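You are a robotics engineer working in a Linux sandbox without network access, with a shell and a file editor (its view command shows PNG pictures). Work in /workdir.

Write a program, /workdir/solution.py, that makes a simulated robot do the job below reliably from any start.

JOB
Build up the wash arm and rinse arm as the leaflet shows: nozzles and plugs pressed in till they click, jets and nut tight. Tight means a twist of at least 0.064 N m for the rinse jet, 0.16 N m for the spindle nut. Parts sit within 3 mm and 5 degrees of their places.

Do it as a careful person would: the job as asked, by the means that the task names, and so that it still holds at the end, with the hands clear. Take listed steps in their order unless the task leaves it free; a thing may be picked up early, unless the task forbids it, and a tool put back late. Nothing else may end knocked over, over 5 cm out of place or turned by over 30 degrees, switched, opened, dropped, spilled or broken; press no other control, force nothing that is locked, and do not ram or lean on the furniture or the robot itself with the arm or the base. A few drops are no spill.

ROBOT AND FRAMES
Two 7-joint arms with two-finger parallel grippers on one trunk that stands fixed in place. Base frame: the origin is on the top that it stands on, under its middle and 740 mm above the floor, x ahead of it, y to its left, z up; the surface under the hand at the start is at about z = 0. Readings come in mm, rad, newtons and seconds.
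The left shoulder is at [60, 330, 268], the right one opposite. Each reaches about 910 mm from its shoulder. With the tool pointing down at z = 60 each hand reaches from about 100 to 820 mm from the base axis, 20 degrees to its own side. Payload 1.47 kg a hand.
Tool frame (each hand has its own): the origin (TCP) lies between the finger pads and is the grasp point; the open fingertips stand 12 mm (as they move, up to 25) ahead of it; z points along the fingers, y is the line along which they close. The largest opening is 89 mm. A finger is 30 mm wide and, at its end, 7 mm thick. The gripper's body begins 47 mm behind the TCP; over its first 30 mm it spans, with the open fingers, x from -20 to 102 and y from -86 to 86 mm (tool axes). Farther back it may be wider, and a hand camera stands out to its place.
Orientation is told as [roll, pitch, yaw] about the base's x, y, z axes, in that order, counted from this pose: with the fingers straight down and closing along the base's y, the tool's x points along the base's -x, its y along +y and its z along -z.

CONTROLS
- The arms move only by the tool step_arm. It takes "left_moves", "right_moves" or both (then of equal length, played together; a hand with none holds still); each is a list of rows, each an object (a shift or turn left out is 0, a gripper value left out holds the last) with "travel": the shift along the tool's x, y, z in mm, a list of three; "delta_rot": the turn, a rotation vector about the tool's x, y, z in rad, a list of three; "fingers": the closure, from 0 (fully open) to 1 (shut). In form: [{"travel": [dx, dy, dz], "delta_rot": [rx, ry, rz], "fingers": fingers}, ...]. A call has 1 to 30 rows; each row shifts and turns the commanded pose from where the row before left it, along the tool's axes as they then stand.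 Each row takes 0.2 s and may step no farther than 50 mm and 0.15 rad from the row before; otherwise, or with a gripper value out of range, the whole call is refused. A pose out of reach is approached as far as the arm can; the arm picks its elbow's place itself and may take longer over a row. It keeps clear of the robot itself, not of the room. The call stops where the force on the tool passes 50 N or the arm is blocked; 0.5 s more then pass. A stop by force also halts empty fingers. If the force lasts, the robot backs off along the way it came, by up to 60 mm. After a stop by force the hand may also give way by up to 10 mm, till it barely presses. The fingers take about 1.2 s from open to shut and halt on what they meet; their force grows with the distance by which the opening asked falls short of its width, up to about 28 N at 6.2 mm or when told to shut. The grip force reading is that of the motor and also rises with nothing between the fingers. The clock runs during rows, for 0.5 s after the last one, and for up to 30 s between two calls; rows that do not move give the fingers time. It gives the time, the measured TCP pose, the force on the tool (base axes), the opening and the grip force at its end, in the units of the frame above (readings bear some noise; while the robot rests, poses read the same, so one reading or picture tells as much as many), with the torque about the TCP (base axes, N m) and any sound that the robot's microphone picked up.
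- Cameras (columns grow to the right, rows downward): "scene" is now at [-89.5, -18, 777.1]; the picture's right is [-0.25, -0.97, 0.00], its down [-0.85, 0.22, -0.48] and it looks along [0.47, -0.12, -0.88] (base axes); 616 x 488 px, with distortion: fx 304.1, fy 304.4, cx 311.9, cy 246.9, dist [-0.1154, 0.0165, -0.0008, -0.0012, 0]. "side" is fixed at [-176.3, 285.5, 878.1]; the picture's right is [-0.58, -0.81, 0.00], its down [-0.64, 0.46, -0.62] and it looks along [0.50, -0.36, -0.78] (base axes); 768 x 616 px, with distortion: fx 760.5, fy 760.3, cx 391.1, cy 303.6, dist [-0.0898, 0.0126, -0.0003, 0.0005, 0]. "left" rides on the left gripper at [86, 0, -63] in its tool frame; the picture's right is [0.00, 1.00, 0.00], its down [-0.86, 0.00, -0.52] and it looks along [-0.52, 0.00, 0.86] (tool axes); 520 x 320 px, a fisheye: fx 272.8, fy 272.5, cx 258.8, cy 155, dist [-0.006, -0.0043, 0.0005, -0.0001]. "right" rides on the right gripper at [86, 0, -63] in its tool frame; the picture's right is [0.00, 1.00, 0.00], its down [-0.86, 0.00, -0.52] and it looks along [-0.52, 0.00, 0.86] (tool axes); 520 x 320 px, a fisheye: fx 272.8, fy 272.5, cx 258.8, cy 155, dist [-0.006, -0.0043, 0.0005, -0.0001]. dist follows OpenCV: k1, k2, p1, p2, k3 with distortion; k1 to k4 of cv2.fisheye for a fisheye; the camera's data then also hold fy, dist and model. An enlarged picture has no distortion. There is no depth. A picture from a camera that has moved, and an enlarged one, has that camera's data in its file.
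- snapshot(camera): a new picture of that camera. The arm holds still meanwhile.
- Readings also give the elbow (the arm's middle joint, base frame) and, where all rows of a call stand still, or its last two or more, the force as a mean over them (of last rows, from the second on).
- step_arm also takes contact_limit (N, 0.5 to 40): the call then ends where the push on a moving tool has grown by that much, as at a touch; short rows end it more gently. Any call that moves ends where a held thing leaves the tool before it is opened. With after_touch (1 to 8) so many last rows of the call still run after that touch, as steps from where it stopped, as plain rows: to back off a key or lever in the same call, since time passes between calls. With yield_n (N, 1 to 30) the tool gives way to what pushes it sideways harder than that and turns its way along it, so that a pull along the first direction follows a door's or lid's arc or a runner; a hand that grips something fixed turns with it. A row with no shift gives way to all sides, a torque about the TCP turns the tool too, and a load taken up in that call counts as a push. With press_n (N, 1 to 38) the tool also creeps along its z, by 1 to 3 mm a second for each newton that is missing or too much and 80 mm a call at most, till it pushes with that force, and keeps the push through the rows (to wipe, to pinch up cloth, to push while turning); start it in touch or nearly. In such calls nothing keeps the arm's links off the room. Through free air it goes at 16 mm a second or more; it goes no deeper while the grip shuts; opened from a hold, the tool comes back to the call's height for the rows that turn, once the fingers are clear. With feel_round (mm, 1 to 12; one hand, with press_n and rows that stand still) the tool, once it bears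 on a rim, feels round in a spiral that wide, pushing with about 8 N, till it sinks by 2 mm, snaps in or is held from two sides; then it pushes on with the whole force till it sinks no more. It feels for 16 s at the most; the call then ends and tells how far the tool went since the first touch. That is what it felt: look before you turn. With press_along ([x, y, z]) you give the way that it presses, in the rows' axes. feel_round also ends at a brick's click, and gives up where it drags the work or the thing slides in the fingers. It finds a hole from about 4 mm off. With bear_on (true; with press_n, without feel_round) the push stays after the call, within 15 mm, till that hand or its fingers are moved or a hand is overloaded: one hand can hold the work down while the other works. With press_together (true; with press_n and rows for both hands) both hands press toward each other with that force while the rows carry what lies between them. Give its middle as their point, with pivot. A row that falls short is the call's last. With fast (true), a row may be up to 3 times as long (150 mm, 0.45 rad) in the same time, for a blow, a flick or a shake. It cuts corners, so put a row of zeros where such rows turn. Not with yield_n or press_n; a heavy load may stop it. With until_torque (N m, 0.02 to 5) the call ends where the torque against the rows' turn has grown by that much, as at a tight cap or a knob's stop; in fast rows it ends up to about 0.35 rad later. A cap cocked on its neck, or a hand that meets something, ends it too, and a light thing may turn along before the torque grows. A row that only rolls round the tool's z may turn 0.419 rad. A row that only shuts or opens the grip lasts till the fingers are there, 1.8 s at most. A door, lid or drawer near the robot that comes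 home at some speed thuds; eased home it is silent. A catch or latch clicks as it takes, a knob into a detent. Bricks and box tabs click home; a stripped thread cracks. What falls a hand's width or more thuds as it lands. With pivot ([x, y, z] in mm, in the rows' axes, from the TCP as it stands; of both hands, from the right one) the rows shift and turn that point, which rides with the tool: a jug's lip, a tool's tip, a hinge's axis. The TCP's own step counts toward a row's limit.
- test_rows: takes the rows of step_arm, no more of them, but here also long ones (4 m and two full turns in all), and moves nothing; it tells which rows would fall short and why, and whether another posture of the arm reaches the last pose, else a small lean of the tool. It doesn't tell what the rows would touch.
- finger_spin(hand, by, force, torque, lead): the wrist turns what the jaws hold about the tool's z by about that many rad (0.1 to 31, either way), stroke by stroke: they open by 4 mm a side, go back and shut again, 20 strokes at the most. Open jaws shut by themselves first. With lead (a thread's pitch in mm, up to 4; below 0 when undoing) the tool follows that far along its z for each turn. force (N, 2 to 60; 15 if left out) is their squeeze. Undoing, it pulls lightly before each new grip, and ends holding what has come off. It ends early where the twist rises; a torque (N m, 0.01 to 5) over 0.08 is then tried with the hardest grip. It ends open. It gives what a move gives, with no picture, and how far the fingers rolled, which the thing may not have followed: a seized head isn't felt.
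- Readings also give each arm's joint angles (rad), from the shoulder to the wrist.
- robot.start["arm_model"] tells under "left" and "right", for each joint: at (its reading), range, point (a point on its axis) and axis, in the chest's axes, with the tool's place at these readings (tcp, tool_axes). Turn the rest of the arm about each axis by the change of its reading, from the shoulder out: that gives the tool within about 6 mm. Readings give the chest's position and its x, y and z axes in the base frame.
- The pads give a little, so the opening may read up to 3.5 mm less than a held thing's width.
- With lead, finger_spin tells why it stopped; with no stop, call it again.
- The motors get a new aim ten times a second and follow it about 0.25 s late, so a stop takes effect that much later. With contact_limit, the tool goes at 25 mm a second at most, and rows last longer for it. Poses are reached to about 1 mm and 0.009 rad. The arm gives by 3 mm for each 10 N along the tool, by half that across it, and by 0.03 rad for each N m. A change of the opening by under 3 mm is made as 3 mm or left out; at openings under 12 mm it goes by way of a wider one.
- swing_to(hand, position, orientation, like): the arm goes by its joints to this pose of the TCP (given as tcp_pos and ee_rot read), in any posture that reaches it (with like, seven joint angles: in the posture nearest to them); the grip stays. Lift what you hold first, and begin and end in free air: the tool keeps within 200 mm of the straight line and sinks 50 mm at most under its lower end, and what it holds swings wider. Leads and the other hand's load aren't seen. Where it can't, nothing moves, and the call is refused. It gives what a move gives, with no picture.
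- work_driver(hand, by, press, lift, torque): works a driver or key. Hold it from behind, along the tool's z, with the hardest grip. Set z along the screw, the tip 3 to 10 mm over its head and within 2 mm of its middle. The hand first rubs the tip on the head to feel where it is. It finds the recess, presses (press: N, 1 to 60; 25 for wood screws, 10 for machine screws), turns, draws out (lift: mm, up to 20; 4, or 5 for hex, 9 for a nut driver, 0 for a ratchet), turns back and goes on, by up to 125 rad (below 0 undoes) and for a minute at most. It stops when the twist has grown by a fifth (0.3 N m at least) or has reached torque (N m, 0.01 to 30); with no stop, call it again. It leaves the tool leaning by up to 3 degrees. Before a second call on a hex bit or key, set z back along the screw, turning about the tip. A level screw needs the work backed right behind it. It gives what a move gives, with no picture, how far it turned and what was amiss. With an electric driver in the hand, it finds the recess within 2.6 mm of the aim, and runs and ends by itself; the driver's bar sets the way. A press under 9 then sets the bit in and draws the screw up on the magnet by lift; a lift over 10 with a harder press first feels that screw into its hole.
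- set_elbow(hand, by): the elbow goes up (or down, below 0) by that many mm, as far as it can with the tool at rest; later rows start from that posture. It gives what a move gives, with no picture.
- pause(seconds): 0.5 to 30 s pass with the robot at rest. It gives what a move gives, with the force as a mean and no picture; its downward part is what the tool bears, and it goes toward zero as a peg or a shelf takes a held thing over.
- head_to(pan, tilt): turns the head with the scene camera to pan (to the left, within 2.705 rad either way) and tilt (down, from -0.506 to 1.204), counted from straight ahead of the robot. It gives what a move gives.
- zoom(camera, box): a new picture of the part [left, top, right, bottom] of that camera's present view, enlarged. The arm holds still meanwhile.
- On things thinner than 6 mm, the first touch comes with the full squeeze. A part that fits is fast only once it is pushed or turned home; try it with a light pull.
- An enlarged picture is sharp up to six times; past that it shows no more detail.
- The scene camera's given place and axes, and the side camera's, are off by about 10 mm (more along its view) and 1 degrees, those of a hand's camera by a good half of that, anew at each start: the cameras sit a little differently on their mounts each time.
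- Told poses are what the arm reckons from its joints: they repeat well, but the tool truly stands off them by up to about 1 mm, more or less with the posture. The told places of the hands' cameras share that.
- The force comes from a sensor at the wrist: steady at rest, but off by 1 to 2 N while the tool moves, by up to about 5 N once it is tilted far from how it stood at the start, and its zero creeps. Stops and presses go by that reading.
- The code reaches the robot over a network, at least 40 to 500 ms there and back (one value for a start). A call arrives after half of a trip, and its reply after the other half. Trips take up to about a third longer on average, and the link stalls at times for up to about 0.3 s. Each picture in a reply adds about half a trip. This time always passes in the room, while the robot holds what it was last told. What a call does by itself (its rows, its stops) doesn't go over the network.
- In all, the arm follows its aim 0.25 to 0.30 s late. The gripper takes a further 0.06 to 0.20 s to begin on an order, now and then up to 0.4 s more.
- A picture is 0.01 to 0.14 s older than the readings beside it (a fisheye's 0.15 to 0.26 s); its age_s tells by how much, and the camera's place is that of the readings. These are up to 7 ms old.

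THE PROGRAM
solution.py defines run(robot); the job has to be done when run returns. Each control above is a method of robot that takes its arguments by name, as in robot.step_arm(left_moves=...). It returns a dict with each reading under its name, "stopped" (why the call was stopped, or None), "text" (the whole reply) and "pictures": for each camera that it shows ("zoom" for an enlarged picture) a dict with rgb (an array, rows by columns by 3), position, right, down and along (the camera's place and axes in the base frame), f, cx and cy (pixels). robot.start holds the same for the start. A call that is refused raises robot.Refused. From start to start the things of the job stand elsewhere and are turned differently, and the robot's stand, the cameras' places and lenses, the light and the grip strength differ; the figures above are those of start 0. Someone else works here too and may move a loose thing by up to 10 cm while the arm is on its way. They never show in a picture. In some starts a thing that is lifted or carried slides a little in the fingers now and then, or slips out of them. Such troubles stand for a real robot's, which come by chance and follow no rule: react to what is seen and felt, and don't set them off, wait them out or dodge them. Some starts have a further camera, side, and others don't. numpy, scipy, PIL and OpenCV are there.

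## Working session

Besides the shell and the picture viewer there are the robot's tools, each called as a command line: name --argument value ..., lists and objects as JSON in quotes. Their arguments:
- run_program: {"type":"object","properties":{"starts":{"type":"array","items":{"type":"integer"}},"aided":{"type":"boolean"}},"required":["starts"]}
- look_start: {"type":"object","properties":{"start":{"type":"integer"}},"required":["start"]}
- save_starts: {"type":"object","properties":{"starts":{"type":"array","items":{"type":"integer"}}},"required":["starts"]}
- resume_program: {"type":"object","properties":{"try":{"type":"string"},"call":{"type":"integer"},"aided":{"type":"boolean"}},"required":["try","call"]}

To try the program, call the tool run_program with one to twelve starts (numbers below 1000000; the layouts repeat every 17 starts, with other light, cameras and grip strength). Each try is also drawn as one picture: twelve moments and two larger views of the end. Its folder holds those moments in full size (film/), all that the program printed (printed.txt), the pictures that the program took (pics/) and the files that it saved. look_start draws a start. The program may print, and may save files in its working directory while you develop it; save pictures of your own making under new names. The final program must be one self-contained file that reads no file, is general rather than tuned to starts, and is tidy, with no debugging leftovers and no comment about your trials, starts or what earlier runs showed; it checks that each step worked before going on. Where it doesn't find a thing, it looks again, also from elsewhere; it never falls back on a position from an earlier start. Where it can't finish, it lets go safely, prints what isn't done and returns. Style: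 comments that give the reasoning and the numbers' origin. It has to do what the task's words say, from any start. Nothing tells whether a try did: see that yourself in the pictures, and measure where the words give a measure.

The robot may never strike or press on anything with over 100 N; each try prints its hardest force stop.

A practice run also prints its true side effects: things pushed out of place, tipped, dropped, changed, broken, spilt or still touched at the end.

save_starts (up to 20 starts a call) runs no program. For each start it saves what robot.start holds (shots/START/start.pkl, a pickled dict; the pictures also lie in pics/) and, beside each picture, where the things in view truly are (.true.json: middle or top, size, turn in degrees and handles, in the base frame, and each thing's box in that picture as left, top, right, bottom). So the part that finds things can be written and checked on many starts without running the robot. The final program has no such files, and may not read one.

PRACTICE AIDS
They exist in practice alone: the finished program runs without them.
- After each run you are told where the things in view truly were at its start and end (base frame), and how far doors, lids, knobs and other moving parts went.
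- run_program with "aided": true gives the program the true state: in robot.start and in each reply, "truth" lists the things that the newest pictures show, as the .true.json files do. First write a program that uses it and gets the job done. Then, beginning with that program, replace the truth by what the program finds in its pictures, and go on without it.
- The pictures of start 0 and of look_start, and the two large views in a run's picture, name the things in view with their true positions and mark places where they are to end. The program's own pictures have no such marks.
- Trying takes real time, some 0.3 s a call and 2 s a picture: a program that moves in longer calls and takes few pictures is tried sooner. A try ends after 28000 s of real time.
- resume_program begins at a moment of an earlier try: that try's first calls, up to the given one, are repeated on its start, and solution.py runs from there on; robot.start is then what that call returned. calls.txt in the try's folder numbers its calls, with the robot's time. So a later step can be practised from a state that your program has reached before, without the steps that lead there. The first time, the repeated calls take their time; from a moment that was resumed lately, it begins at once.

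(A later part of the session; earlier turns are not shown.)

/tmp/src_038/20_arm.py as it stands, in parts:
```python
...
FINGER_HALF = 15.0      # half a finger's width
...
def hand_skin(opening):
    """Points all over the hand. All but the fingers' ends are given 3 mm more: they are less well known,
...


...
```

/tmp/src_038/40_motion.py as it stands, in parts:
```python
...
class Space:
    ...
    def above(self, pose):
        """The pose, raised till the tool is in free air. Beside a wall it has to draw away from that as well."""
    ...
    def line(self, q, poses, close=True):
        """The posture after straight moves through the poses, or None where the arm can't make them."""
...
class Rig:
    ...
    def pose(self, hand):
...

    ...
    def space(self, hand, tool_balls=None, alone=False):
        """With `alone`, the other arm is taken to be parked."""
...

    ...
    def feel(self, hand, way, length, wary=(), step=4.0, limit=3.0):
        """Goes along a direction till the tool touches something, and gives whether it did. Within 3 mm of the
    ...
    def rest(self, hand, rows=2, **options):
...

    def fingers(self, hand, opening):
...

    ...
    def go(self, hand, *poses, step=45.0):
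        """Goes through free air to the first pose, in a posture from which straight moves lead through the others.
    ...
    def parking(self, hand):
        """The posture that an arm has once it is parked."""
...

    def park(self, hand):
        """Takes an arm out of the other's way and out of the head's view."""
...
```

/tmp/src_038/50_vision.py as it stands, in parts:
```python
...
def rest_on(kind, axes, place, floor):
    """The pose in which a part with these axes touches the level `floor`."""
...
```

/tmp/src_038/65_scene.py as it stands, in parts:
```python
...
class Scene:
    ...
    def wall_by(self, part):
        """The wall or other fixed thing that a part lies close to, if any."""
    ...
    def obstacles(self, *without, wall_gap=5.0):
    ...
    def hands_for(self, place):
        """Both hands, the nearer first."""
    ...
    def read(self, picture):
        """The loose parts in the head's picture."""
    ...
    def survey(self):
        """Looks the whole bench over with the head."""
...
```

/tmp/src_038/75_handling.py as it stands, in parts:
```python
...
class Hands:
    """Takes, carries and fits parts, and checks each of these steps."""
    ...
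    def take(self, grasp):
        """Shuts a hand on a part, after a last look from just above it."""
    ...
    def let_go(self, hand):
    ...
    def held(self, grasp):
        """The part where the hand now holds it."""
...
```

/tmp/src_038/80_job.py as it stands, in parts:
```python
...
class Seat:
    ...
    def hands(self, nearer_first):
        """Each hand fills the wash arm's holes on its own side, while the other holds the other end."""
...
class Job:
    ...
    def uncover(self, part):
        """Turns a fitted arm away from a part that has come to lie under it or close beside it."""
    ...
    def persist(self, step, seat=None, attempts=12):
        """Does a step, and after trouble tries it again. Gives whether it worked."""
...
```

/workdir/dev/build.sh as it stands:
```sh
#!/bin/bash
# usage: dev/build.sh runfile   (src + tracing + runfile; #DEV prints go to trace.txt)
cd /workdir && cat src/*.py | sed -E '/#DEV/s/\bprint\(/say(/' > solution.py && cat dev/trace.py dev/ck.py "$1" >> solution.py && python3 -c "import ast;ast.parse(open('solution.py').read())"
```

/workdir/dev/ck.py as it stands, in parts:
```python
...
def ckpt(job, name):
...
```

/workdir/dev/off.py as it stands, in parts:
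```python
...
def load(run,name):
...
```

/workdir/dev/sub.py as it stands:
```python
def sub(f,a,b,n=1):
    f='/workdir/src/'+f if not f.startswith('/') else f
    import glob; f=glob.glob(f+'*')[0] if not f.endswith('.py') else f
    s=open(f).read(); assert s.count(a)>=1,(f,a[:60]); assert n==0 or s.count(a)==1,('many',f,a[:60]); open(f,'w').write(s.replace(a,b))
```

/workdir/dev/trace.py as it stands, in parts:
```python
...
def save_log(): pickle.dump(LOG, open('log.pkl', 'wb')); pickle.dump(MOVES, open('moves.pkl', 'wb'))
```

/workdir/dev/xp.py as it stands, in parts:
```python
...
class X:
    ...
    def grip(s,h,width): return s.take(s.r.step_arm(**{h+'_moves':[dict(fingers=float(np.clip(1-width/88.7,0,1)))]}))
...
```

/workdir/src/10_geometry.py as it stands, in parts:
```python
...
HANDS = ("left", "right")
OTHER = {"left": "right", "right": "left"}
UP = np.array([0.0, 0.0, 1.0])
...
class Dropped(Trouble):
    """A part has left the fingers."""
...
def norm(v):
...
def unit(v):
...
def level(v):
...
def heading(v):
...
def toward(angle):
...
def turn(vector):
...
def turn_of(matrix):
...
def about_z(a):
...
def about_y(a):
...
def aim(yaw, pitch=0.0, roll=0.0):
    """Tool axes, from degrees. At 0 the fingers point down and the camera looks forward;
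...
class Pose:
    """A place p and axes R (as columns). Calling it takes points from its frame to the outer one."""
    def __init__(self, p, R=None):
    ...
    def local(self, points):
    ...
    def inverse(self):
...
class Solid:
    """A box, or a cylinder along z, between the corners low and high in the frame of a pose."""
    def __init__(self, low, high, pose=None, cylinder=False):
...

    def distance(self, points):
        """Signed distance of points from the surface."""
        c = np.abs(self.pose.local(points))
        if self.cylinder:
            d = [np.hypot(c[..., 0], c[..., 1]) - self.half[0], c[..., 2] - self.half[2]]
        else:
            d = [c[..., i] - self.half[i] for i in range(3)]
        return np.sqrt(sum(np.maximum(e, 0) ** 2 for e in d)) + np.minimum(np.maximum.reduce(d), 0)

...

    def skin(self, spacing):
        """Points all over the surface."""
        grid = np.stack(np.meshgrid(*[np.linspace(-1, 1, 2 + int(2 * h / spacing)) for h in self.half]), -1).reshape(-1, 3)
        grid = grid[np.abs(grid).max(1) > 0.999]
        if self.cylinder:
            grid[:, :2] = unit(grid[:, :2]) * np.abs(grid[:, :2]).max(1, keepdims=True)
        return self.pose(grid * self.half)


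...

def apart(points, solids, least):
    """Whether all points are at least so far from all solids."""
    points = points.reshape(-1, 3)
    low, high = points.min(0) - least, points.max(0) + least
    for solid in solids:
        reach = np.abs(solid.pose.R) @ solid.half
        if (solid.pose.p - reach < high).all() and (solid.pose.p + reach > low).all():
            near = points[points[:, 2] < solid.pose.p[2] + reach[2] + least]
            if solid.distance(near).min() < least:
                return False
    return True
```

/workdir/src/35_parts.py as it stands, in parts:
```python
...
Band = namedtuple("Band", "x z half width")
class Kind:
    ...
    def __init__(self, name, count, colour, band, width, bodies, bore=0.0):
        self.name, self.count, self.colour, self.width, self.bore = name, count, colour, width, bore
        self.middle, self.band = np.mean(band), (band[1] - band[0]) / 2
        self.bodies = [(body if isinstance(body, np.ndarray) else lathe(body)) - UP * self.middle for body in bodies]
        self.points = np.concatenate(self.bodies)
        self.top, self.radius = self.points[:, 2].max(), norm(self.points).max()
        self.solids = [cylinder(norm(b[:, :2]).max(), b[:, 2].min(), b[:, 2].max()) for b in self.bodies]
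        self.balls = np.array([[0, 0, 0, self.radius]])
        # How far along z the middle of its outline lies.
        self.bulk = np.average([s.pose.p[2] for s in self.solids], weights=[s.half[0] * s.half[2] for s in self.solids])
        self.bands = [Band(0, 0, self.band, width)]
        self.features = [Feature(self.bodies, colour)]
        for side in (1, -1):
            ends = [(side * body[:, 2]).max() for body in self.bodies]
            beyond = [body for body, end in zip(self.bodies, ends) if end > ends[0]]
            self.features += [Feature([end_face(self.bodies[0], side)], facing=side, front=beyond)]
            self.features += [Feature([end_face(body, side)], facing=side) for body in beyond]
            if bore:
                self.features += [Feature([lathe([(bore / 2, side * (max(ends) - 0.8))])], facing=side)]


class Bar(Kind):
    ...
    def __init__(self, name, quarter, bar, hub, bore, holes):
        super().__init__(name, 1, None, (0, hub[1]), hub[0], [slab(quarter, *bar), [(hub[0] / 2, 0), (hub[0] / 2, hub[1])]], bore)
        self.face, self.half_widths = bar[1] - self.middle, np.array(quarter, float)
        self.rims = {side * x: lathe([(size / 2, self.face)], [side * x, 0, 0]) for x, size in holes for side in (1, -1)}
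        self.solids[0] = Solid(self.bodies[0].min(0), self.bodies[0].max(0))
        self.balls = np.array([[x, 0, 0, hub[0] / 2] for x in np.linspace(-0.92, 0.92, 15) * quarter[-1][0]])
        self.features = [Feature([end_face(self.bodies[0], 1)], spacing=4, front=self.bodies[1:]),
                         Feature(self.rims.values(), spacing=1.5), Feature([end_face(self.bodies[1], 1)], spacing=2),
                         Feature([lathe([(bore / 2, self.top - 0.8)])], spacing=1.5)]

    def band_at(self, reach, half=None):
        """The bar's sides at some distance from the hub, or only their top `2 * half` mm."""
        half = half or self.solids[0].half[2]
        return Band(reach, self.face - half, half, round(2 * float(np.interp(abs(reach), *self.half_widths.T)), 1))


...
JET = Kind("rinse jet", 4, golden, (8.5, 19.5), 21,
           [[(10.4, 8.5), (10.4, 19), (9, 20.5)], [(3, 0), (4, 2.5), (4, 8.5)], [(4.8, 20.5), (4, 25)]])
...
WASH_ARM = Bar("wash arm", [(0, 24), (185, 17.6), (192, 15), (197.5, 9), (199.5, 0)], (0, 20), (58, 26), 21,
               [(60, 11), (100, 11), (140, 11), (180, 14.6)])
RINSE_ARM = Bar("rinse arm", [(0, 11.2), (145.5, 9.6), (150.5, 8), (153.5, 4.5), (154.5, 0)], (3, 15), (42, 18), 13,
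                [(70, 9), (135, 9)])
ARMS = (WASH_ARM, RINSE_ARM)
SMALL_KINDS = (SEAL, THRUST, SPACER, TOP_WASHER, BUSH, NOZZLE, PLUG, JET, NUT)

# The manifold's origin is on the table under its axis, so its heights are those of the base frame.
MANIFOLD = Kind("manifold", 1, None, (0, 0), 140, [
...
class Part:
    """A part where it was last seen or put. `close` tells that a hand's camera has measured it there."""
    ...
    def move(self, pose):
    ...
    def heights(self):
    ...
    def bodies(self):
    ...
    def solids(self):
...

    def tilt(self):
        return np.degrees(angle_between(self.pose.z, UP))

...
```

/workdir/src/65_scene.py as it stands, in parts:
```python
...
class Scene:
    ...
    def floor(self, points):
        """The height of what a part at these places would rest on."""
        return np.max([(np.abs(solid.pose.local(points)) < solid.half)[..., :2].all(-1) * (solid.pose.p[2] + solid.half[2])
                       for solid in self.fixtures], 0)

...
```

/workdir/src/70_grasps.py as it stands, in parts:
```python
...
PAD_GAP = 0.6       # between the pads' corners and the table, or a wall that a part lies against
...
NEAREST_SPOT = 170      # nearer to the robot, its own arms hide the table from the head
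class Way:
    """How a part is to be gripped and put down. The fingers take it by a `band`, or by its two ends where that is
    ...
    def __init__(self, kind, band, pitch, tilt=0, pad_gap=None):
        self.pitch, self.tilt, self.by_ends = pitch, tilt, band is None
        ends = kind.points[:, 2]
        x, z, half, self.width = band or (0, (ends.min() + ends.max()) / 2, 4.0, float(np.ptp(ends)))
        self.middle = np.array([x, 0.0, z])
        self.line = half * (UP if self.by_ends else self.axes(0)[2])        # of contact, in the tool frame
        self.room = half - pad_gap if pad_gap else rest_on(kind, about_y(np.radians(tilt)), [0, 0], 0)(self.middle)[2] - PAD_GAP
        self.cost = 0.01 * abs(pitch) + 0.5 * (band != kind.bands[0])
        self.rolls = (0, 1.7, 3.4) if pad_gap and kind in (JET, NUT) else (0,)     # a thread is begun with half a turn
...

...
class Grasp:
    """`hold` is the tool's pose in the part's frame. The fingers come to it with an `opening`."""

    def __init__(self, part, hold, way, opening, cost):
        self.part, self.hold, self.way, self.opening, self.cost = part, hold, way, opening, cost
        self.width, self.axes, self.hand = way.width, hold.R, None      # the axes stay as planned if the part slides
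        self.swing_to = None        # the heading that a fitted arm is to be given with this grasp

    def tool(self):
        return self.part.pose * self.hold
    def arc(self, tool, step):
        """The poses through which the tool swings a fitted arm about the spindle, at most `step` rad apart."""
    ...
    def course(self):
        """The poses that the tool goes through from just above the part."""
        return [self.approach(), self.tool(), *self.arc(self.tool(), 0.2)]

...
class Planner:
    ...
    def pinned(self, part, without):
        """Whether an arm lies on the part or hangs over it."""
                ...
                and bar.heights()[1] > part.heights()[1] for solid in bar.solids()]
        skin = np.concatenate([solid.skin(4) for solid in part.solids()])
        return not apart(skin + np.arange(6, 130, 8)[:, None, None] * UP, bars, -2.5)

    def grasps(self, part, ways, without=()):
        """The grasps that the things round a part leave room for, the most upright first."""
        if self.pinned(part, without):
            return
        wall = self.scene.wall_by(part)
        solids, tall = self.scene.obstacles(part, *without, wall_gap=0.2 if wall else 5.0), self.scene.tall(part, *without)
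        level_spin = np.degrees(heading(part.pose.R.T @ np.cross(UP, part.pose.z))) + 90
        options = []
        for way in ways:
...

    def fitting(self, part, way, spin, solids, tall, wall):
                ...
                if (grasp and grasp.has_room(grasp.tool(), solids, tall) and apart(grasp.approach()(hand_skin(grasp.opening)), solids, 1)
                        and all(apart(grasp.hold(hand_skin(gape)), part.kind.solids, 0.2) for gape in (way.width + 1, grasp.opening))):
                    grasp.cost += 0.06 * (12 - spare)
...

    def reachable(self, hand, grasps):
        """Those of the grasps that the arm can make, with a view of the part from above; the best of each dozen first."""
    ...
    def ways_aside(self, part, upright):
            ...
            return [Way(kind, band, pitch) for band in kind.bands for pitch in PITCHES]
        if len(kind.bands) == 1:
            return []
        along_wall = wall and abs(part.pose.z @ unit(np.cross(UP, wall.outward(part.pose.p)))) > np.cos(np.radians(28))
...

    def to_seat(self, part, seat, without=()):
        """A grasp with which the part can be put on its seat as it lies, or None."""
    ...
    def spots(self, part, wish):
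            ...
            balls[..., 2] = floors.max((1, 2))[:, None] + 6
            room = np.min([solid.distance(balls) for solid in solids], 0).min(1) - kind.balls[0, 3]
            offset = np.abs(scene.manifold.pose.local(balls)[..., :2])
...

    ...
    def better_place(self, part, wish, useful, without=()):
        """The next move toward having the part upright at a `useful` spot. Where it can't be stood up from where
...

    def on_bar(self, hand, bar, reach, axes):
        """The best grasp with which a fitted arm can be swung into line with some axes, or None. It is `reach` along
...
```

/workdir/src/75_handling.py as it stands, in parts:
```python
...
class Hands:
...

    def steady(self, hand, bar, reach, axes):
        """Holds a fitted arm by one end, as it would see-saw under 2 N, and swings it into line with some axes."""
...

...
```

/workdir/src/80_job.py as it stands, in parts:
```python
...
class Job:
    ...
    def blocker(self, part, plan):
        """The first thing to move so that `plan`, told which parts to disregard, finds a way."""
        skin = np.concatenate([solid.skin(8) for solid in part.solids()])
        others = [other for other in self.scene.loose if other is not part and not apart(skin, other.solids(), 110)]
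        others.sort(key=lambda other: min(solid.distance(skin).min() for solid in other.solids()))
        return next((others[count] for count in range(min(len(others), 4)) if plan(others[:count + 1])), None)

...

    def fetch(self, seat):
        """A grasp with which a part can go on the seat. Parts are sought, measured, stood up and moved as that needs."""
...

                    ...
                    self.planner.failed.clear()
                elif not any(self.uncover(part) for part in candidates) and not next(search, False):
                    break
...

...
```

```bash
cd /workdir; python3 - <<'E'
exec(open('/workdir/dev/sub.py').read())
sub('35','''        self.balls = np.array([[0, 0, 0, self.radius]])
''','''        self.core = self.solids     # what the hand that grips it has to stay out of
        self.balls = np.array([[0, 0, 0, self.radius]])
''')
sub('35','''        self.solids[0] = Solid(self.bodies[0].min(0), self.bodies[0].max(0))
''','''        self.solids[0] = Solid(self.bodies[0].min(0), self.bodies[0].max(0))
        waist = [1, quarter[1][1] / quarter[0][1], 1]      # the bar tapers
        self.core = [Solid(self.bodies[0].min(0) * waist, self.bodies[0].max(0) * waist), self.solids[1]]
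''')
sub('70','part.kind.solids, 0.2)','part.kind.core, 0.2)')
E
cat > /tmp/t.py <<'E'
exec(open('/workdir/dev/off.py').read())
def say(*a): pass
job=load('037_start2','t' ) if 0 else None
import os
f=sorted(int(x[3:-4]) for x in os.listdir('/workdir/runs/033_start53') if x.startswith('ck_') and x[3].isdigit())[0]
job=load('033_start53',f); job.rig.leeway=0
for kind, reaches in ((WASH_ARM, (48, 70, 100)), (RINSE_ARM, (40, 70, 100, 135))):
    part=next(p for p in job.scene.loose if p.kind is kind)
    for reach in reaches:
        G=list(job.planner.grasps(part,[Way(kind, kind.band_at(s * reach), 0) for s in (1, -1)])); print(kind.name,reach,len(G),[g.hold.p for g in G][:2])
E
python3 /tmp/t.py; dev/build.sh /tmp/r.py
```

```text
wash arm 48 4 [array([48.  ,  0.  , 11.54]), array([-48.  ,   0.  ,  11.54])]
wash arm 70 4 [array([70.  ,  0.  , 11.75]), array([-70.  ,   0.  ,  11.75])]
wash arm 100 4 [array([100.  ,   0.  ,  12.05]), array([-100.  ,    0.  ,   12.05])]
rinse arm 40 4 [array([35.,  0., 17.]), array([-40.,   0.,  17.])]
rinse arm 70 4 [array([70. ,  0. , 17.5]), array([-70.,   0.,  17.])]
rinse arm 100 4 [array([100.,   0.,  22.]), array([-105.5,    0. ,   19.5])]
rinse arm 135 4 [array([130.,   0.,  18.]), array([-135.,    0.,   17.])]
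```

run_program --starts '[2]' --aided true

```text
start 2: the program ran to its end; ended at 126 s after 95 calls; force stops 0; side effects: wa wash is still touched; picture: runs/041_start2/film.png
truly, at the start (base frame, mm): arm manifold middle [320.0, -50.0, 77.0], turned -90.0 degrees; seal ring middle [278.0, 71.0, 12.0], turned -80.0 degrees; thrust washer middle [355.0, 75.0, 12.0], turned 90.0 degrees; wash arm middle [445.0, 50.0, 29.0], turned -90.0 degrees; bearing bush middle [265.0, -175.0, 24.0], turned 90.0 degrees; spacer sleeve middle [207.0, 82.0, 16.0], turned -113.0 degrees; rinse arm middle [190.0, -130.0, 25.0], turned -90.0 degrees; top washer middle [396.0, -314.0, 12.0], turned -26.0 degrees; wash nozzle middle [155.0, 121.0, 19.0], turned 90.0 degrees; wash nozzle middle [272.0, 288.0, 19.0], turned 75.0 degrees; wash nozzle middle [191.0, 173.0, 19.0], turned -10.0 degrees; wash nozzle middle [118.0, 175.0, 10.0], turned -138.0 degrees; wash nozzle middle [310.0, 301.0, 11.0], turned -4.0 degrees; wash nozzle middle [210.0, 322.0, 11.0], turned -18.0 degrees; end plug middle [372.0, 318.0, 13.0], turned 57.0 degrees; end plug middle [214.0, 270.0, 21.0], turned 55.0 degrees
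truly, at the end (base frame, mm): arm manifold middle [320.0, -50.0, 77.0], turned -90.0 degrees; seal ring middle [278.0, 71.0, 12.0], turned -80.0 degrees; thrust washer middle [355.0, 75.0, 12.0], turned 90.0 degrees; wash arm middle [445.0, 50.0, 29.0], turned -90.0 degrees; bearing bush middle [265.0, -175.0, 24.0], turned 90.0 degrees; spacer sleeve middle [207.0, 82.0, 16.0], turned -113.0 degrees; rinse arm middle [190.0, -130.0, 25.0], turned -90.0 degrees; top washer middle [396.0, -314.0, 12.0], turned -26.0 degrees; wash nozzle middle [154.0, 124.0, 18.0], turned 102.0 degrees; wash nozzle middle [263.0, 502.0, 11.0], turned 94.0 degrees; wash nozzle middle [195.0, 172.0, 19.0], turned -10.0 degrees; wash nozzle middle [118.0, 175.0, 10.0], turned -138.0 degrees; wash nozzle middle [310.0, 301.0, 11.0], turned -4.0 degrees; wash nozzle middle [210.0, 322.0, 11.0], turned -18.0 degrees; end plug middle [372.0, 318.0, 13.0], turned 57.0 degrees; end plug middle [214.0, 270.0, 21.0], turned 55.0 degrees
```

```bash
cd /workdir; grep -A30 "Traceback" runs/041_start2/trace.txt; grep "XX\|none\|grip" runs/041_start2/trace.txt | cut -c1-200
```

```text
[95] Traceback (most recent call last):
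  File "solution.py", line 2676, in run
    rig.park(OTHER[hand]); hands.take(grasp); scene.loose.remove(part); rig.load[hand] = grasp.load(); rig.rest(hand, 2)
                           ~~~~~~~~~~^^^^^^^
  File "solution.py", line 2018, in take
    raise Trouble(f"the fingers didn't shut on the {part.kind.name}")
<run_path>.Trouble: the fingers didn't shut on the wash arm

[95]   grip 46.8 44.7 26.9 [-0.35  0.2   0.45]
```

```bash
cd /workdir; grep -h " grip " runs/033_*/trace.txt | awk '{k=$4; s[k]+=$3; n[k]++} END{for(k in s) print k, n[k], s[k]/n[k]}' | sort -n | awk '$2>5'; python3 - <<'E'
exec(open('/workdir/dev/sub.py').read())
sub('35','float(np.interp(abs(reach), *self.half_widths.T)), 1))','float(np.interp(abs(reach) - FINGER_HALF, *self.half_widths.T)), 1))')
E
dev/build.sh /tmp/r.py
```

```text
19.4 24 19.1917
20.2 22 19.9091
20.8 169 20.516
21 65 20.6585
25 37 24.5135
26.0 12 25.9417
28 19 26.1368
32 13 31.5077
35.7 110 35.7118
38 24 35.7083
42 12 42.2667
46 15 42.3
54 13 49.5846
58 12 57.875
```

run_program --starts '[2]' --aided true

```text
start 2: the program ran to its end; ended at 429 s after 301 calls; force stops 0; side effects: none; picture: runs/042_start2/film.png
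truly, at the start (base frame, mm): arm manifold middle [320.0, -50.0, 77.0], turned -90.0 degrees; seal ring middle [278.0, 71.0, 12.0], turned -80.0 degrees; thrust washer middle [355.0, 75.0, 12.0], turned 90.0 degrees; wash arm middle [445.0, 50.0, 29.0], turned -90.0 degrees; bearing bush middle [265.0, -175.0, 24.0], turned 90.0 degrees; spacer sleeve middle [207.0, 82.0, 16.0], turned -113.0 degrees; rinse arm middle [190.0, -130.0, 25.0], turned -90.0 degrees; top washer middle [396.0, -314.0, 12.0], turned -26.0 degrees; wash nozzle middle [155.0, 121.0, 19.0], turned 90.0 degrees; wash nozzle middle [272.0, 288.0, 19.0], turned 75.0 degrees; wash nozzle middle [191.0, 173.0, 19.0], turned -10.0 degrees; wash nozzle middle [118.0, 175.0, 10.0], turned -138.0 degrees; wash nozzle middle [310.0, 301.0, 11.0], turned -4.0 degrees; wash nozzle middle [210.0, 322.0, 11.0], turned -18.0 degrees; end plug middle [372.0, 318.0, 13.0], turned 57.0 degrees; end plug middle [214.0, 270.0, 21.0], turned 55.0 degrees
truly, at the end (base frame, mm): arm manifold middle [320.0, -50.0, 77.0], turned -90.0 degrees; seal ring middle [278.0, 71.0, 12.0], turned -80.0 degrees; thrust washer middle [355.0, 75.0, 12.0], turned 90.0 degrees; wash arm middle [447.0, 48.0, 29.0], turned -90.0 degrees; bearing bush middle [265.0, -175.0, 24.0], turned 90.0 degrees; spacer sleeve middle [207.0, 82.0, 16.0], turned -113.0 degrees; rinse arm middle [190.0, -128.0, 25.0], turned -90.0 degrees; top washer middle [396.0, -314.0, 12.0], turned -26.0 degrees; wash nozzle middle [154.0, 124.0, 18.0], turned 102.0 degrees; wash nozzle middle [260.0, 532.0, 11.0], turned -86.0 degrees; wash nozzle middle [195.0, 172.0, 19.0], turned -10.0 degrees; wash nozzle middle [118.0, 175.0, 10.0], turned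 -138.0 degrees; wash nozzle middle [310.0, 301.0, 11.0], turned -4.0 degrees; wash nozzle middle [210.0, 322.0, 11.0], turned -18.0 degrees; end plug middle [372.0, 318.0, 13.0], turned 57.0 degrees; end plug middle [214.0, 270.0, 21.0], turned 55.0 degrees
```

```bash
cd /workdir; grep -A30 "Traceback" runs/042_start2/trace.txt; grep "XX\|none\|grip" runs/042_start2/trace.txt | cut -c1-200
```

```text
[96]   grip 46.8 45.7 27.8 [-0.27 -0.06  0.34]
[98] XX wash arm 48 before ([([445.0, 50.0, 29.0], -90.0, 0, [16.0, 42.0])], [0.14, -0.03, 0.04], 46.8)
[101] XX  14 ([([445.0, 50.0, 41.0], -90.0, 5, [9.0, 72.0])], [0.04, 0.04, 0.0], 46.8)
[104] XX  64 ([([445.0, 48.0, 79.0], -90.0, 17, [8.0, 151.0])], [0.03, -0.02, 0.02], 46.4)
[108] XX  later ([([445.0, 48.0, 79.0], -90.0, 17, [8.0, 151.0])], [0.04, 0.03, -0.03], 46.4)
[126]   grip 44.7 44.2 27.4 [-0.18  0.18  0.56]
[128] XX wash arm 70 before ([([446.0, 48.0, 29.0], -90.0, 0, [16.0, 42.0])], [0.13, 0.04, 0.11], 44.7)
[131] XX  14 ([([446.0, 48.0, 39.0], -90.0, 4, [11.0, 67.0])], [0.02, 0.02, 0.01], 44.7)
[134] XX  64 ([([446.0, 49.0, 77.0], -90.0, 16, [8.0, 145.0])], [-0.01, 0.09, 0.01], 44.7)
[138] XX  later ([([446.0, 50.0, 76.0], -90.0, 16, [8.0, 144.0])], [-0.05, 0.05, 0.13], 44.7)
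[156]   grip 42.4 42.1 27.4 [-0.1  -0.28  0.8 ]
[158] XX wash arm 100 before ([([446.0, 49.0, 29.0], -90.0, 0, [16.0, 42.0])], [0.07, -0.02, -0.03], 42.4)
[161] XX  14 ([([446.0, 48.0, 37.0], -90.0, 4, [11.0, 62.0])], [0.11, 0.01, -0.02], 42.4)
[164] XX  64 ([([446.0, 49.0, 71.0], -90.0, 15, [8.0, 134.0])], [0.11, 0.0, -0.05], 42.4)
[168] XX  later ([([446.0, 48.0, 70.0], -90.0, 15, [8.0, 133.0])], [0.13, 0.0, -0.09], 42.4)
[189]   grip 20.8 21.9 27.7 [-0.02 -0.18  0.37]
[191] XX rinse arm 40 before ([([190.0, -130.0, 25.0], -90.0, 0, [16.0, 34.0])], [0.23, 0.07, 0.03], 20.8)
[194] XX  14 ([([189.0, -130.0, 39.0], -90.0, 0, [29.0, 49.0])], [0.13, 0.01, -0.01], 20.8)
[197] XX  64 ([([190.0, -131.0, 89.0], -90.0, 0, [79.0, 99.0])], [0.09, 0.06, -0.01], 20.8)
[201] XX  later ([([190.0, -131.0, 89.0], -90.0, 0, [79.0, 99.0])], [0.1, 0.04, 0.0], 20.8)
[223]   grip 20.4 21.2 28.0 [-0.14 -0.13  0.47]
[225] XX rinse arm 70 before ([([190.0, -129.0, 25.0], -90.0, 0, [16.0, 34.0])], [0.16, 0.05, -0.01], 20.4)
[228] XX  14 ([([190.0, -130.0, 39.0], -90.0, 0, [30.0, 49.0])], [0.15, 0.05, 0.0], 20.4)
[231] XX  64 ([([189.0, -129.0, 89.0], -90.0, 0, [79.0, 98.0])], [0.13, 0.04, 0.0], 20.4)
[235] XX  later ([([190.0, -130.0, 89.0], -90.0, 0, [80.0, 99.0])], [0.14, 0.01, 0.0], 20.4)
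[254]   grip 19.9 20.5 28.0 [-1.16  0.35  1.57]
[256] XX rinse arm 100 before ([([191.0, -129.0, 25.0], -90.0, 0, [16.0, 34.0])], [-0.01, 0.07, -0.01], 19.9)
[259] XX  14 ([([191.0, -129.0, 38.0], -90.0, 0, [29.0, 47.0])], [0.19, 0.03, -0.01], 19.9)
[262] XX  64 ([([190.0, -128.0, 88.0], -90.0, 0, [79.0, 97.0])], [0.22, 0.01, 0.0], 19.9)
[266] XX  later ([([191.0, -129.0, 88.0], -90.0, 0, [79.0, 97.0])], [0.18, 0.03, 0.0], 19.9)
[285]   grip 19.1 19.8 27.2 [ 0.22 -0.02  0.61]
[287] XX rinse arm 135 before ([([191.0, -128.0, 25.0], -90.0, 0, [16.0, 34.0])], [0.15, 0.06, 0.0], 19.1)
[290] XX  14 ([([190.0, -129.0, 38.0], -90.0, 0, [29.0, 47.0])], [0.23, 0.05, 0.0], 19.1)
[293] XX  64 ([([190.0, -128.0, 90.0], -90.0, 0, [79.0, 100.0])], [0.22, 0.04, -0.01], 19.1)
[297] XX  later ([([190.0, -128.0, 90.0], -90.0, 0, [80.0, 99.0])], [0.23, 0.05, -0.01], 19.1)
```

```bash
cd /workdir; cat > /tmp/st2.py <<'E'
import re,glob,pickle,numpy as np,collections,sys,cv2
im=np.full((700,1500,3),255,np.uint8); im2=np.full((450,1500,3),255,np.uint8)
px=lambda p:(int(750-p[1]),int(690-p[0]*0.9)); pz=lambda p:(int(750-p[1]),int(440-p[2]*0.9))
for d in sorted(glob.glob(f'/workdir/runs/{sys.argv[1]}_*')):
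    try: M={m[0]:m for m in pickle.load(open(d+'/moves.pkl','rb'))}
    except Exception as e: continue
    cur=None
    for l in open(d+'/trace.txt'):
        m=re.match(r'\[(\d+)\] (.*)',l)
        if not m: continue
        c,t=int(m[1]),m[2]
        if t.startswith('take'):
            w=t.split(); 
            if cur is None or 'grip' not in cur or not w[2].startswith(('wash[','rinse[')): cur=dict(hand=w[1],kind=w[2].split('[')[0],aside=False)
        elif t.strip().startswith('grip') and cur is not None and 'grip' not in cur: cur['grip']=c
        elif t.startswith('TROUBLE'): cur=None
        elif t.strip().startswith('in hand') and cur and 'grip' in cur:
            ms=[M[k] for k in range(cur['grip'],c+1) if k in M]; h=cur['hand']
            P=np.array([m[3][h+'_tcp_pos'] for m in ms if h+'_tcp_pos' in m[3]]); col=(0,0,255) if cur['kind'] in('wash','rinse') else (200,120,0) if h=='left' else (0,150,0)
            for a,b in zip(P,P[1:]): cv2.line(im,px(a),px(b),col,1); cv2.line(im2,pz(a),pz(b),col,1)
            cur=None
cv2.rectangle(im,px([175,340]),px([515,-340]),(0,0,0),2); cv2.line(im,px([0,750]),px([0,-750]),(0,0,0),2)
cv2.imwrite('/tmp/v.png',cv2.resize(np.vstack([im,im2]),None,fx=0.8,fy=0.8,interpolation=cv2.INTER_AREA))
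E
python3 /tmp/st2.py 033
```

```text
(no output)
```

View /tmp/v.png

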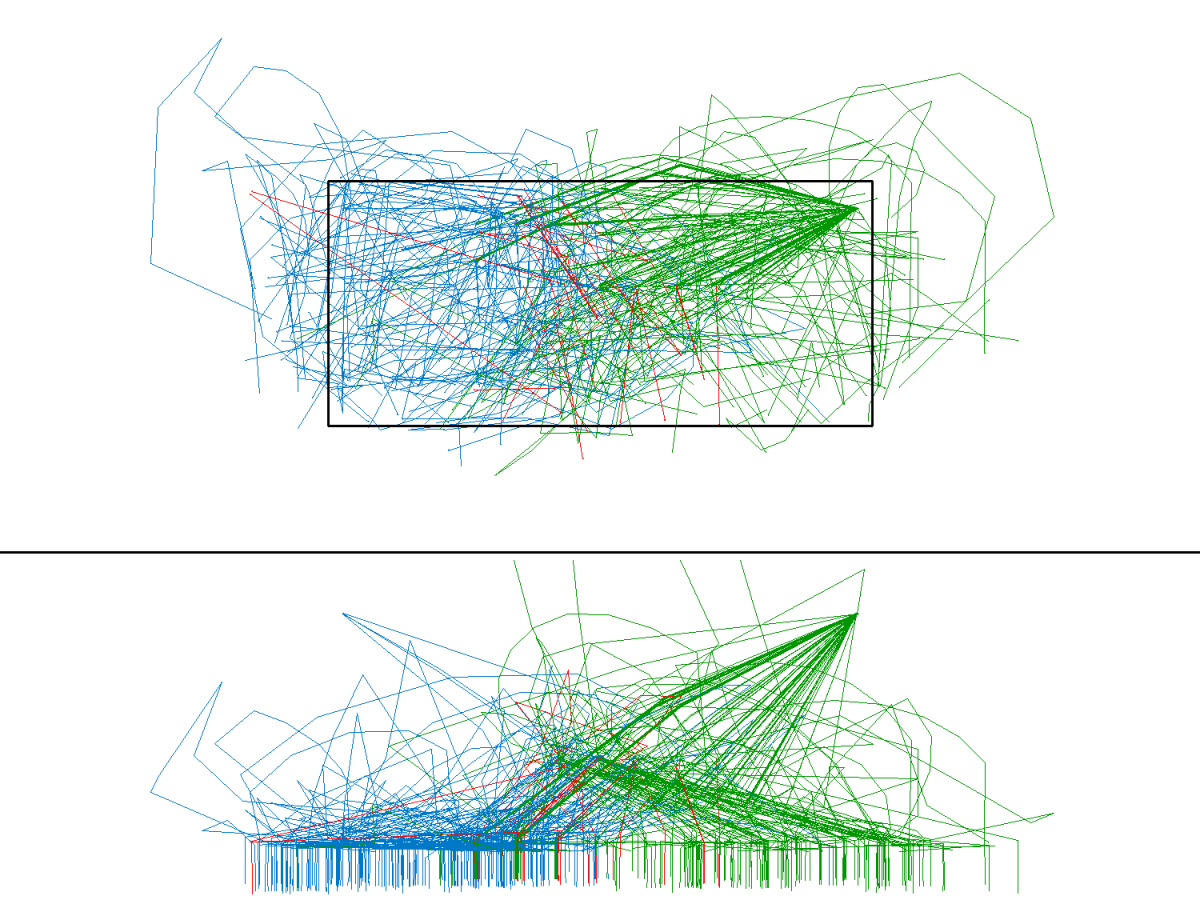

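```bash
cd /workdir; python3 - <<'E'
exec(open('/workdir/dev/sub.py').read())
# geometry
sub('10','''    def distance(self, points):
        """Signed''','''    def extent(self):
        """Half its size along each of the base's axes."""
        return np.abs(self.pose.R) @ self.half

    def top(self):
        return self.pose.p[2] + self.extent()[2]

    def distance(self, points):
        """Signed''')
sub('10','''        reach = np.abs(solid.pose.R) @ solid.half
''','''        reach = solid.extent()
''')
sub('10','''def apart(points, solids, least):''','''def gap(points, solids):
    """The distances of points from the nearest of the solids."""
    return np.min([solid.distance(points) for solid in solids], 0)


def apart(points, solids, least):''')
sub('65','''(np.abs(solid.pose.local(points)) < solid.half)[..., :2].all(-1) * (solid.pose.p[2] + solid.half[2])
                       for solid in self.fixtures], 0)''','''(np.abs(solid.pose.local(points)) < solid.half)[..., :2].all(-1) * solid.top() for solid in self.fixtures], 0)''')
sub('70','''np.min([solid.distance(balls) for solid in solids], 0).min(1)''','''gap(balls, solids).min(1)''')
# parts
sub('35','''ARMS = (WASH_ARM, RINSE_ARM)
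''','''ARMS = (WASH_ARM, RINSE_ARM)
# The rinse arm weighs 1.6 N and can be carried by its bar. The wash arm weighs 3.7 N, and tips in such a grip.
RINSE_ARM.bands += [RINSE_ARM.band_at(side * reach) for reach in (40, 70, 100, 135) for side in (1, -1)]
''')
sub('35','''    def tilt(self):''','''    def skin(self, spacing):
        return np.concatenate([solid.skin(spacing) for solid in self.solids()])

    def tilt(self):''')
sub('70','''        skin = np.concatenate([solid.skin(4) for solid in part.solids()])
        return not apart(skin + np''','''        return not apart(part.skin(4) + np''')
sub('75','''np.concatenate([solid.skin(4) for solid in part.solids()])''','part.skin(4)')
sub('80','''np.concatenate([solid.skin(8) for solid in part.solids()])''','part.skin(8)')
sub('80','''min(solid.distance(skin).min() for solid in other.solids())''','gap(skin, other.solids()).min()')
# grasps
sub('70','''0.5 * (band != kind.bands[0])''','''0.5 * (band != kind.bands[0]) + abs(x) / 300''')
sub('70','''        if len(kind.bands) == 1:
            return []''','''        if len(kind.bands) == 1 or kind in ARMS:
            return []''')
sub('70','''        self.swing_to = None        # the heading that a fitted arm is to be given with this grasp
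''','''        self.swing_to = None        # the heading that a fitted arm is to be given with this grasp
        self.stroke = []            # the shifts through which a loose part is to be dragged with it
''')
sub('70','''*self.arc(self.tool(), 0.2)]''','''*self.arc(self.tool(), 0.2), *(self.tool() + shift for shift in self.stroke)]''')
sub('70','''        if self.pinned(part, without):
            return
        wall = self.scene.wall_by(part)
''','''        wall = self.scene.wall_by(part)
''')
sub('70','''    def grasps(self, part, ways, without=()):
        """The grasps that the things round a part leave room for, the most upright first."""
''','''    def grasps(self, part, ways, without=()):
        """The grasps with which a part can be lifted."""
        return iter(()) if self.pinned(part, without) else self.holds(part, ways, without)

    def holds(self, part, ways, without=()):
        """The grasps that the things round a part leave room for, the most upright first."""
''')
sub('70','''    def on_bar(self, hand, bar, reach, axes):''','''    def strokes(self, part):
        """Level shifts that take a part to a roomier place and run it into nothing, the best first. An arm rides over
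        what is lower than the manifold's boss; its hub needs room for the whole hand."""
        arm, skin, middle = part.kind in ARMS, part.skin(8), part.pose.p
        solids = [solid for solid in self.scene.obstacles(part, *self.scene.loose * arm, wall_gap=0)
                  if solid.top() > (36 if arm else part.heights()[0] + 4)]
        shifts = np.array([length * toward(heading(part.pose.x) + k * np.pi / 8) for k in range(16)
                           for length in ((60, 110, 170) if arm else (35,))])
        free = gap(skin + (shifts[:, None] * np.arange(1, 9)[:, None] / 8)[:, :, None], solids).min((1, 2))
        usable = (free > min(gap(skin, solids).min(), 4) - 1) & ((middle + shifts)[:, 0] > min(middle[0], NEAREST_SPOT))
        gain = np.diff(np.minimum(gap(middle + np.array([0 * shifts, shifts]), solids), 130 if arm else 40), axis=0)[0]
        worth = gain - 0.2 * norm(shifts) - 0.3 * arm * np.abs(shifts @ part.pose.y) + 15 * self.whim * self.rig.rng.random(len(shifts))
        return [shifts[i] for i in np.argsort(-worth) if usable[i]]

    def pulls(self, part, strokes):
        """Grasps on a loose arm's bar that draw it along, the gripped end ahead and raised over what lies in its way."""
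        kind, rise = part.kind, UP * (3 if self.pinned(part, ()) else 25)
        ways = [Way(kind, kind.band_at(side * reach), pitch) for reach in np.arange(48, kind.radius - 10, 30)
                for side in (1, -1) for pitch in (0, -30, 30)]
        holds = list(self.holds(part, ways))
        for stroke, hold in product(strokes, holds):
            if (hold.tool().p - part.pose.p) @ unit(stroke) > -15:
                yield Grasp(part, hold.hold, hold.way, hold.opening, hold.cost, [rise, rise + stroke])

    def shoves(self, part, strokes):
        """Poses of the shut fingers, 3 mm behind a small part and at least 4 mm below its top, from which they push it along."""
        (low, high), body = part.heights(), np.concatenate(part.bodies())
        for stroke, pitch, spin, z in product(strokes, (0, -30, 30, -50), (90, 270, 0, 180), np.arange(low + 2, high - 4, 2)):
            ahead, axes = unit(stroke), aim(np.degrees(heading(stroke)) + spin, pitch)
            skin = hand_skin(0) @ axes.T
            ends = skin[skin[:, 2] < skin[:, 2].min() + high - z]
            middle = part.pose(part.kind.bulk * UP)
            back = (ends - ends.mean(0)) @ ahead, (middle - body) @ ahead
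            place = level(middle - ends.mean(0)) - (back[0].max() + back[1].max() + 3) * ahead + (z - skin[:, 2].min()) * UP
            yield Grasp(part, part.pose.inverse() * Pose(place, axes), Way(part.kind, Band(0, 0, 0, 0), pitch), 0,
                        0.01 * abs(pitch) + 0.05 * (z - low), [stroke + 3 * ahead])

    def to_open(self, part):
        """A grasp that drags a part out of a place where it can't be picked up, or None."""
        solids, tall = self.scene.obstacles(part), self.scene.tall(part)

        def has_room(grasp):
            shifts = np.linspace(grasp.stroke[-2] if grasp.opening else 0 * UP, grasp.stroke[-1], 6)
            return all(grasp.has_room(grasp.tool() + shift, solids, tall) for shift in shifts)

        strokes = self.strokes(part)
        for hand in self.scene.hands_for(part.pose.p):
            grasps = filter(has_room, (self.pulls if part.kind in ARMS else self.shoves)(part, strokes))
            if grasp := next(self.reachable(hand, islice(grasps, 120)), None):
                return grasp
        return None

    def on_bar(self, hand, bar, reach, axes):''')
sub('70','''    def __init__(self, part, hold, way, opening, cost):''','''    def __init__(self, part, hold, way, opening, cost, stroke=()):''')
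sub('70','''        self.stroke = []            # the''','''        self.stroke = stroke        # the''')
# handling
sub('75','''    def steady(self, hand''','''    def drag(self, grasp):
        """Moves a loose part along the grasp's stroke, or till it snags, and leaves it there."""
        rig, hand = self.rig, grasp.hand
        rig.park(OTHER[hand])
        self.take(grasp)
        grasp.part.close, start = False, rig.pose(hand)
        snagged = rig.move(hand, [start + shift for shift in grasp.stroke], 4, contact_limit=12)
        print('  dragged', grasp.stroke, snagged, rig.pose(hand).p - start.p)  #DEV
        if snagged:
            self.planner.failed.append((hand, grasp.tool()))
        if grasp.opening:
            rig.feel(hand, -UP, rig.pose(hand).p[2], step=3, limit=5)
        self.let_go(hand)

    def steady(self, hand''')
sub('80','''    def fetch(self, seat):''','''    def dislodge(self, part):
        """Drags a part into the open. That may push others along, so the bench is looked over again."""
        grasp = part.close and self.planner.to_open(part)
        if grasp:
            self.hands.drag(grasp)
            self.scene.loose.remove(part)
            self.scene.loose.append(Part(part.kind, part.pose + level(grasp.stroke[-1])))
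            self.scene.survey()
        return bool(grasp)

    def fetch(self, seat):''')
sub('80','''                elif not any(self.uncover(part) for part in candidates) and not next(search, False):''',
'''                elif not (any(map(self.uncover, candidates)) or any(map(self.dislodge, candidates)) or next(search, False)):''')
E
grep -n "gap" src/*.py | grep -v "pad_gap\|wall_gap" | cut -c1-160
```

```text
src/10_geometry.py:186:def gap(points, solids):
src/70_grasps.py:39:            reach = max(np.abs(way[:2]) @ [FINGER_HALF, gape / 2 + 7] + way[2] * tip_depth(gape) for gape in (self.width, opening))
src/70_grasps.py:155:        beside = [[(-wall.outward(middle) @ axes, wall.distance(middle) - gap)] for gap in (4, PAD_GAP)] if wall else [[]]
src/70_grasps.py:160:                        and all(apart(grasp.hold(hand_skin(gape)), part.kind.core, 0.2) for gape in (way.width + 1, grasp.opening))):
src/70_grasps.py:241:            room = gap(balls, solids).min(1) - kind.balls[0, 3]
src/70_grasps.py:303:        free = gap(skin + (shifts[:, None] * np.arange(1, 9)[:, None] / 8)[:, :, None], solids).min((1, 2))
src/70_grasps.py:304:        usable = (free > min(gap(skin, solids).min(), 4) - 1) & ((middle + shifts)[:, 0] > min(middle[0], NEAREST_SPOT))
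src/70_grasps.py:305:        gain = np.diff(np.minimum(gap(middle + np.array([0 * shifts, shifts]), solids), 130 if arm else 40), axis=0)[0]
src/80_job.py:109:        others.sort(key=lambda other: gap(skin, other.solids()).min())
```

```bash
cd /workdir; python3 - <<'E'
exec(open('/workdir/dev/sub.py').read())
sub('70','wall.distance(middle) - gap)] for gap in (4, PAD_GAP)]','wall.distance(middle) - clear)] for clear in (4, PAD_GAP)]')
E
cat > dev/drops.py <<'E'
# stress harness: lets go of the seat's part at a random place on its way, N times, and lets the program recover
def truth_of(job, kind):
    d = job.rig.robot.snapshot(camera='scene'); CALLS[0] += 1
    return [(t['centre'], t['yaw'], t['tilt'], t['foot_top_z']) for t in d.get('truth', []) if t['name'] == kind.name]
def stress(job, seat, drops, seed):
    rig, rng, left, carry, drag = job.rig, np.random.default_rng(seed), [drops], Hands.carry, Hands.drag
    def dropping(self, grasp, goal, aside=0.0):
        if left[0] and grasp.part.kind is seat.kind and norm(level(goal.p - seat.pose().p)) < 10:
            left[0] -= 1; hand = grasp.hand
            hover, now, f = rig.space(hand).above(goal * grasp.hold) + aside, rig.pose(hand), min(1, rng.uniform(0.25, 1.2))
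            mid = Pose(now.p + f * (hover.p - now.p) + rng.normal(size=3) * [12, 12, 0] * (f < 1), turn(f * turn_of(hover.R @ now.R.T)) @ now.R)
            mid.p[2] = hover.p[2] + 4
            try: rig.go(hand, mid, step=25)
            except NoWay: rig.go(hand, hover, step=25)
            at = self.held(grasp).pose
            with suppress(Trouble): rig.fingers(hand, grasp.width + 6); rig.rest(hand, 5); rig.fingers(hand, 0)
            say('DROP', round(f, 2), at.p - level(job.scene.manifold.pose.p), round(np.degrees(heading(at.x))), '->', truth_of(job, seat.kind) if seat.kind.count == 1 else '')
            raise Dropped('let go for the test')
        return carry(self, grasp, goal, aside)
    def dragging(self, grasp):
        drag(self, grasp); say('DRAGGED', truth_of(job, grasp.part.kind) if grasp.part.kind.count == 1 else '')
    Hands.carry, Hands.drag = dropping, dragging
    ok, fails = False, 0
    while not ok and fails < 2:
        before = left[0]; ok = job.persist(job.mount, seat, attempts=3); fails = fails + 1 if left[0] == before else 0
    Hands.carry, Hands.drag = carry, drag
    say('STRESS', seat, 'ok' if ok else 'FAILED', 'drops', drops - left[0]); print('STRESS', seat, ok, drops - left[0])
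    return ok
E
sed -i 's#cat dev/trace.py dev/ck.py "$1"#cat dev/trace.py dev/ck.py dev/drops.py "$1"#' dev/build.sh
cat > /tmp/r.py <<'E'
def run(robot):
    job = Job(robot); seed = int(robot.start['left_tcp_pos'][0] * 10 + robot.start['right_tcp_pos'][1] * 10) % 9973
    try:
        job.persist(job.set_up)
        for seat in job.seats[:3]:
            say('=====', seat, 't', round(job.rig.state['time_s']), 'real', round(time.time() - T0), ckpt(job, CALLS[0]))
            if not (stress(job, seat, 6, seed) if seat.kind in ARMS else job.persist(job.mount, seat)): break
    except Exception as e: say(traceback.format_exc()); print('FAIL', repr(e)); ckpt(job, 'fail')
    say('END t', job.rig.state['time_s'], 'real', round(time.time() - T0), 'cpu', round(time.process_time()))
    save_log()
E
cp /tmp/r.py dev/r_washdrop.py; dev/build.sh dev/r_washdrop.py
cat > /tmp/t.py <<'E'
exec(open('/workdir/dev/off.py').read())
def say(*a): pass
import os
C=sorted(int(x[3:-4]) for x in os.listdir('/workdir/runs/033_start53') if x.startswith('ck_') and x[3].isdigit())
def prep(i):
    job=load('033_start53',C[i]); job.rig.leeway=0; job.planner.whim=0
    for h in HANDS: job.rig.state[h+'_joint angles']=job.rig.parking(h)
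    return job
job=prep(2); m=job.scene.manifold.pose.p; print(m)
part=next(p for p in job.scene.loose if p.kind is WASH_ARM); part.pose=Pose(level(m)+[70,10,40],about_z(np.radians(-74))); part.close=True
t=time.time(); print(job.planner.to_seat(part,job.seats[2]),time.time()-t); t=time.time()
print(np.round(job.planner.strokes(part)[:5])); g=job.planner.to_open(part); print(g and (g.hand,g.hold.p,g.way.pitch,g.stroke),time.time()-t)
job=prep(13); m=job.scene.manifold.pose.p
part=next(p for p in job.scene.loose if p.kind is RINSE_ARM)
for off in ([-85,-20,23],[-60,0,30]):
    part.pose=Pose(level(m)+off,about_z(np.radians(-80))); part.close=True
    t=time.time(); print(job.planner.to_seat(part,job.seats[13]),time.time()-t); t=time.time()
    p=job.planner.better_place(part,part.pose.p,lambda p:True); print(p and (p[0].hand,p[0].hold.p,p[1].p),time.time()-t); t=time.time()
    g=job.planner.to_open(part); print(g and (g.hand,g.hold.p,g.way.pitch,g.stroke),time.time()-t)
job=prep(17); part=next(p for p in job.scene.loose if p.kind is JET); b=job.eyes.bench
part.pose=rest_on(JET,about_z(-0.8)@about_y(np.pi/2),b([-93,-297,0]),8); part.close=True
t=time.time(); p=job.planner.better_place(part,part.pose.p,lambda p:True); print(p and (p[0].hand,p[0].hold.p,p[1].p),time.time()-t); t=time.time()
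g=job.planner.to_open(part); print(g and (g.hand,g.tool().p-part.pose.p,g.way.pitch,g.stroke),time.time()-t)
E
python3 /tmp/t.py
```

```text
[319.87 -49.91   0.  ]
None 0.1062631607055664
[[ -47.  163.    0.]
 [  12.  109.    0.]
 [  30. -106.    0.]
 [ -30.  106.    0.]
 [  37.  -47.    0.]]
('right', array([-78. ,   0. ,  11.7]), 0, [array([ 0.,  0., 25.]), array([-46.86, 163.41,  25.  ])]) 1.091127634048462Traceback (most recent call last):
  File "/tmp/t.py", line 13, in <module>
    job=prep(13); m=job.scene.manifold.pose.p
  File "/tmp/t.py", line 6, in prep
    job=load('033_start53',C[i]); job.rig.leeway=0; job.planner.whim=0
                           ~^^^
IndexError: list index out of range
```

```bash
cd /workdir; sed -i 's/033_start53/033_start52/g' /tmp/t.py; python3 /tmp/t.py
```

```text
[319.3  49.9   0. ]
None 0.11703300476074219
[[ -47.  163.    0.]
 [  12.  109.    0.]
 [  30. -106.    0.]
 [ -30.  106.    0.]
 [  37.  -47.    0.]]
('left', array([-78. ,   0. ,  11.7]), 0, [array([ 0.,  0., 25.]), array([-46.86, 163.41,  25.  ])]) 1.2191152572631836
None 0.2375326156616211
('left', array([-70.,   0.,  17.]), array([314.64, 439.71,   9.  ])) 0.9227492809295654
('left', array([-78.,   0.,  17.]), 0, [array([ 0.,  0., 25.]), array([-59.1 ,  92.77,  25.  ])]) 0.860342264175415
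None 0.21858596801757812
('left', array([-146.83,    0.  ,   18.23]), array([359.64, 484.71,   9.  ])) 1.4985260963439941
('left', array([-139.04,    0.  ,   24.8 ]), 30, [array([ 0.,  0., 25.]), array([-10.42,  59.09,  25.  ])]) 0.7832865715026855
None 4.743782043457031
('right', array([25.98,  1.48, 32.75]), -30, [array([-38.  ,   0.55,   0.  ])]) 0.5250732898712158
```

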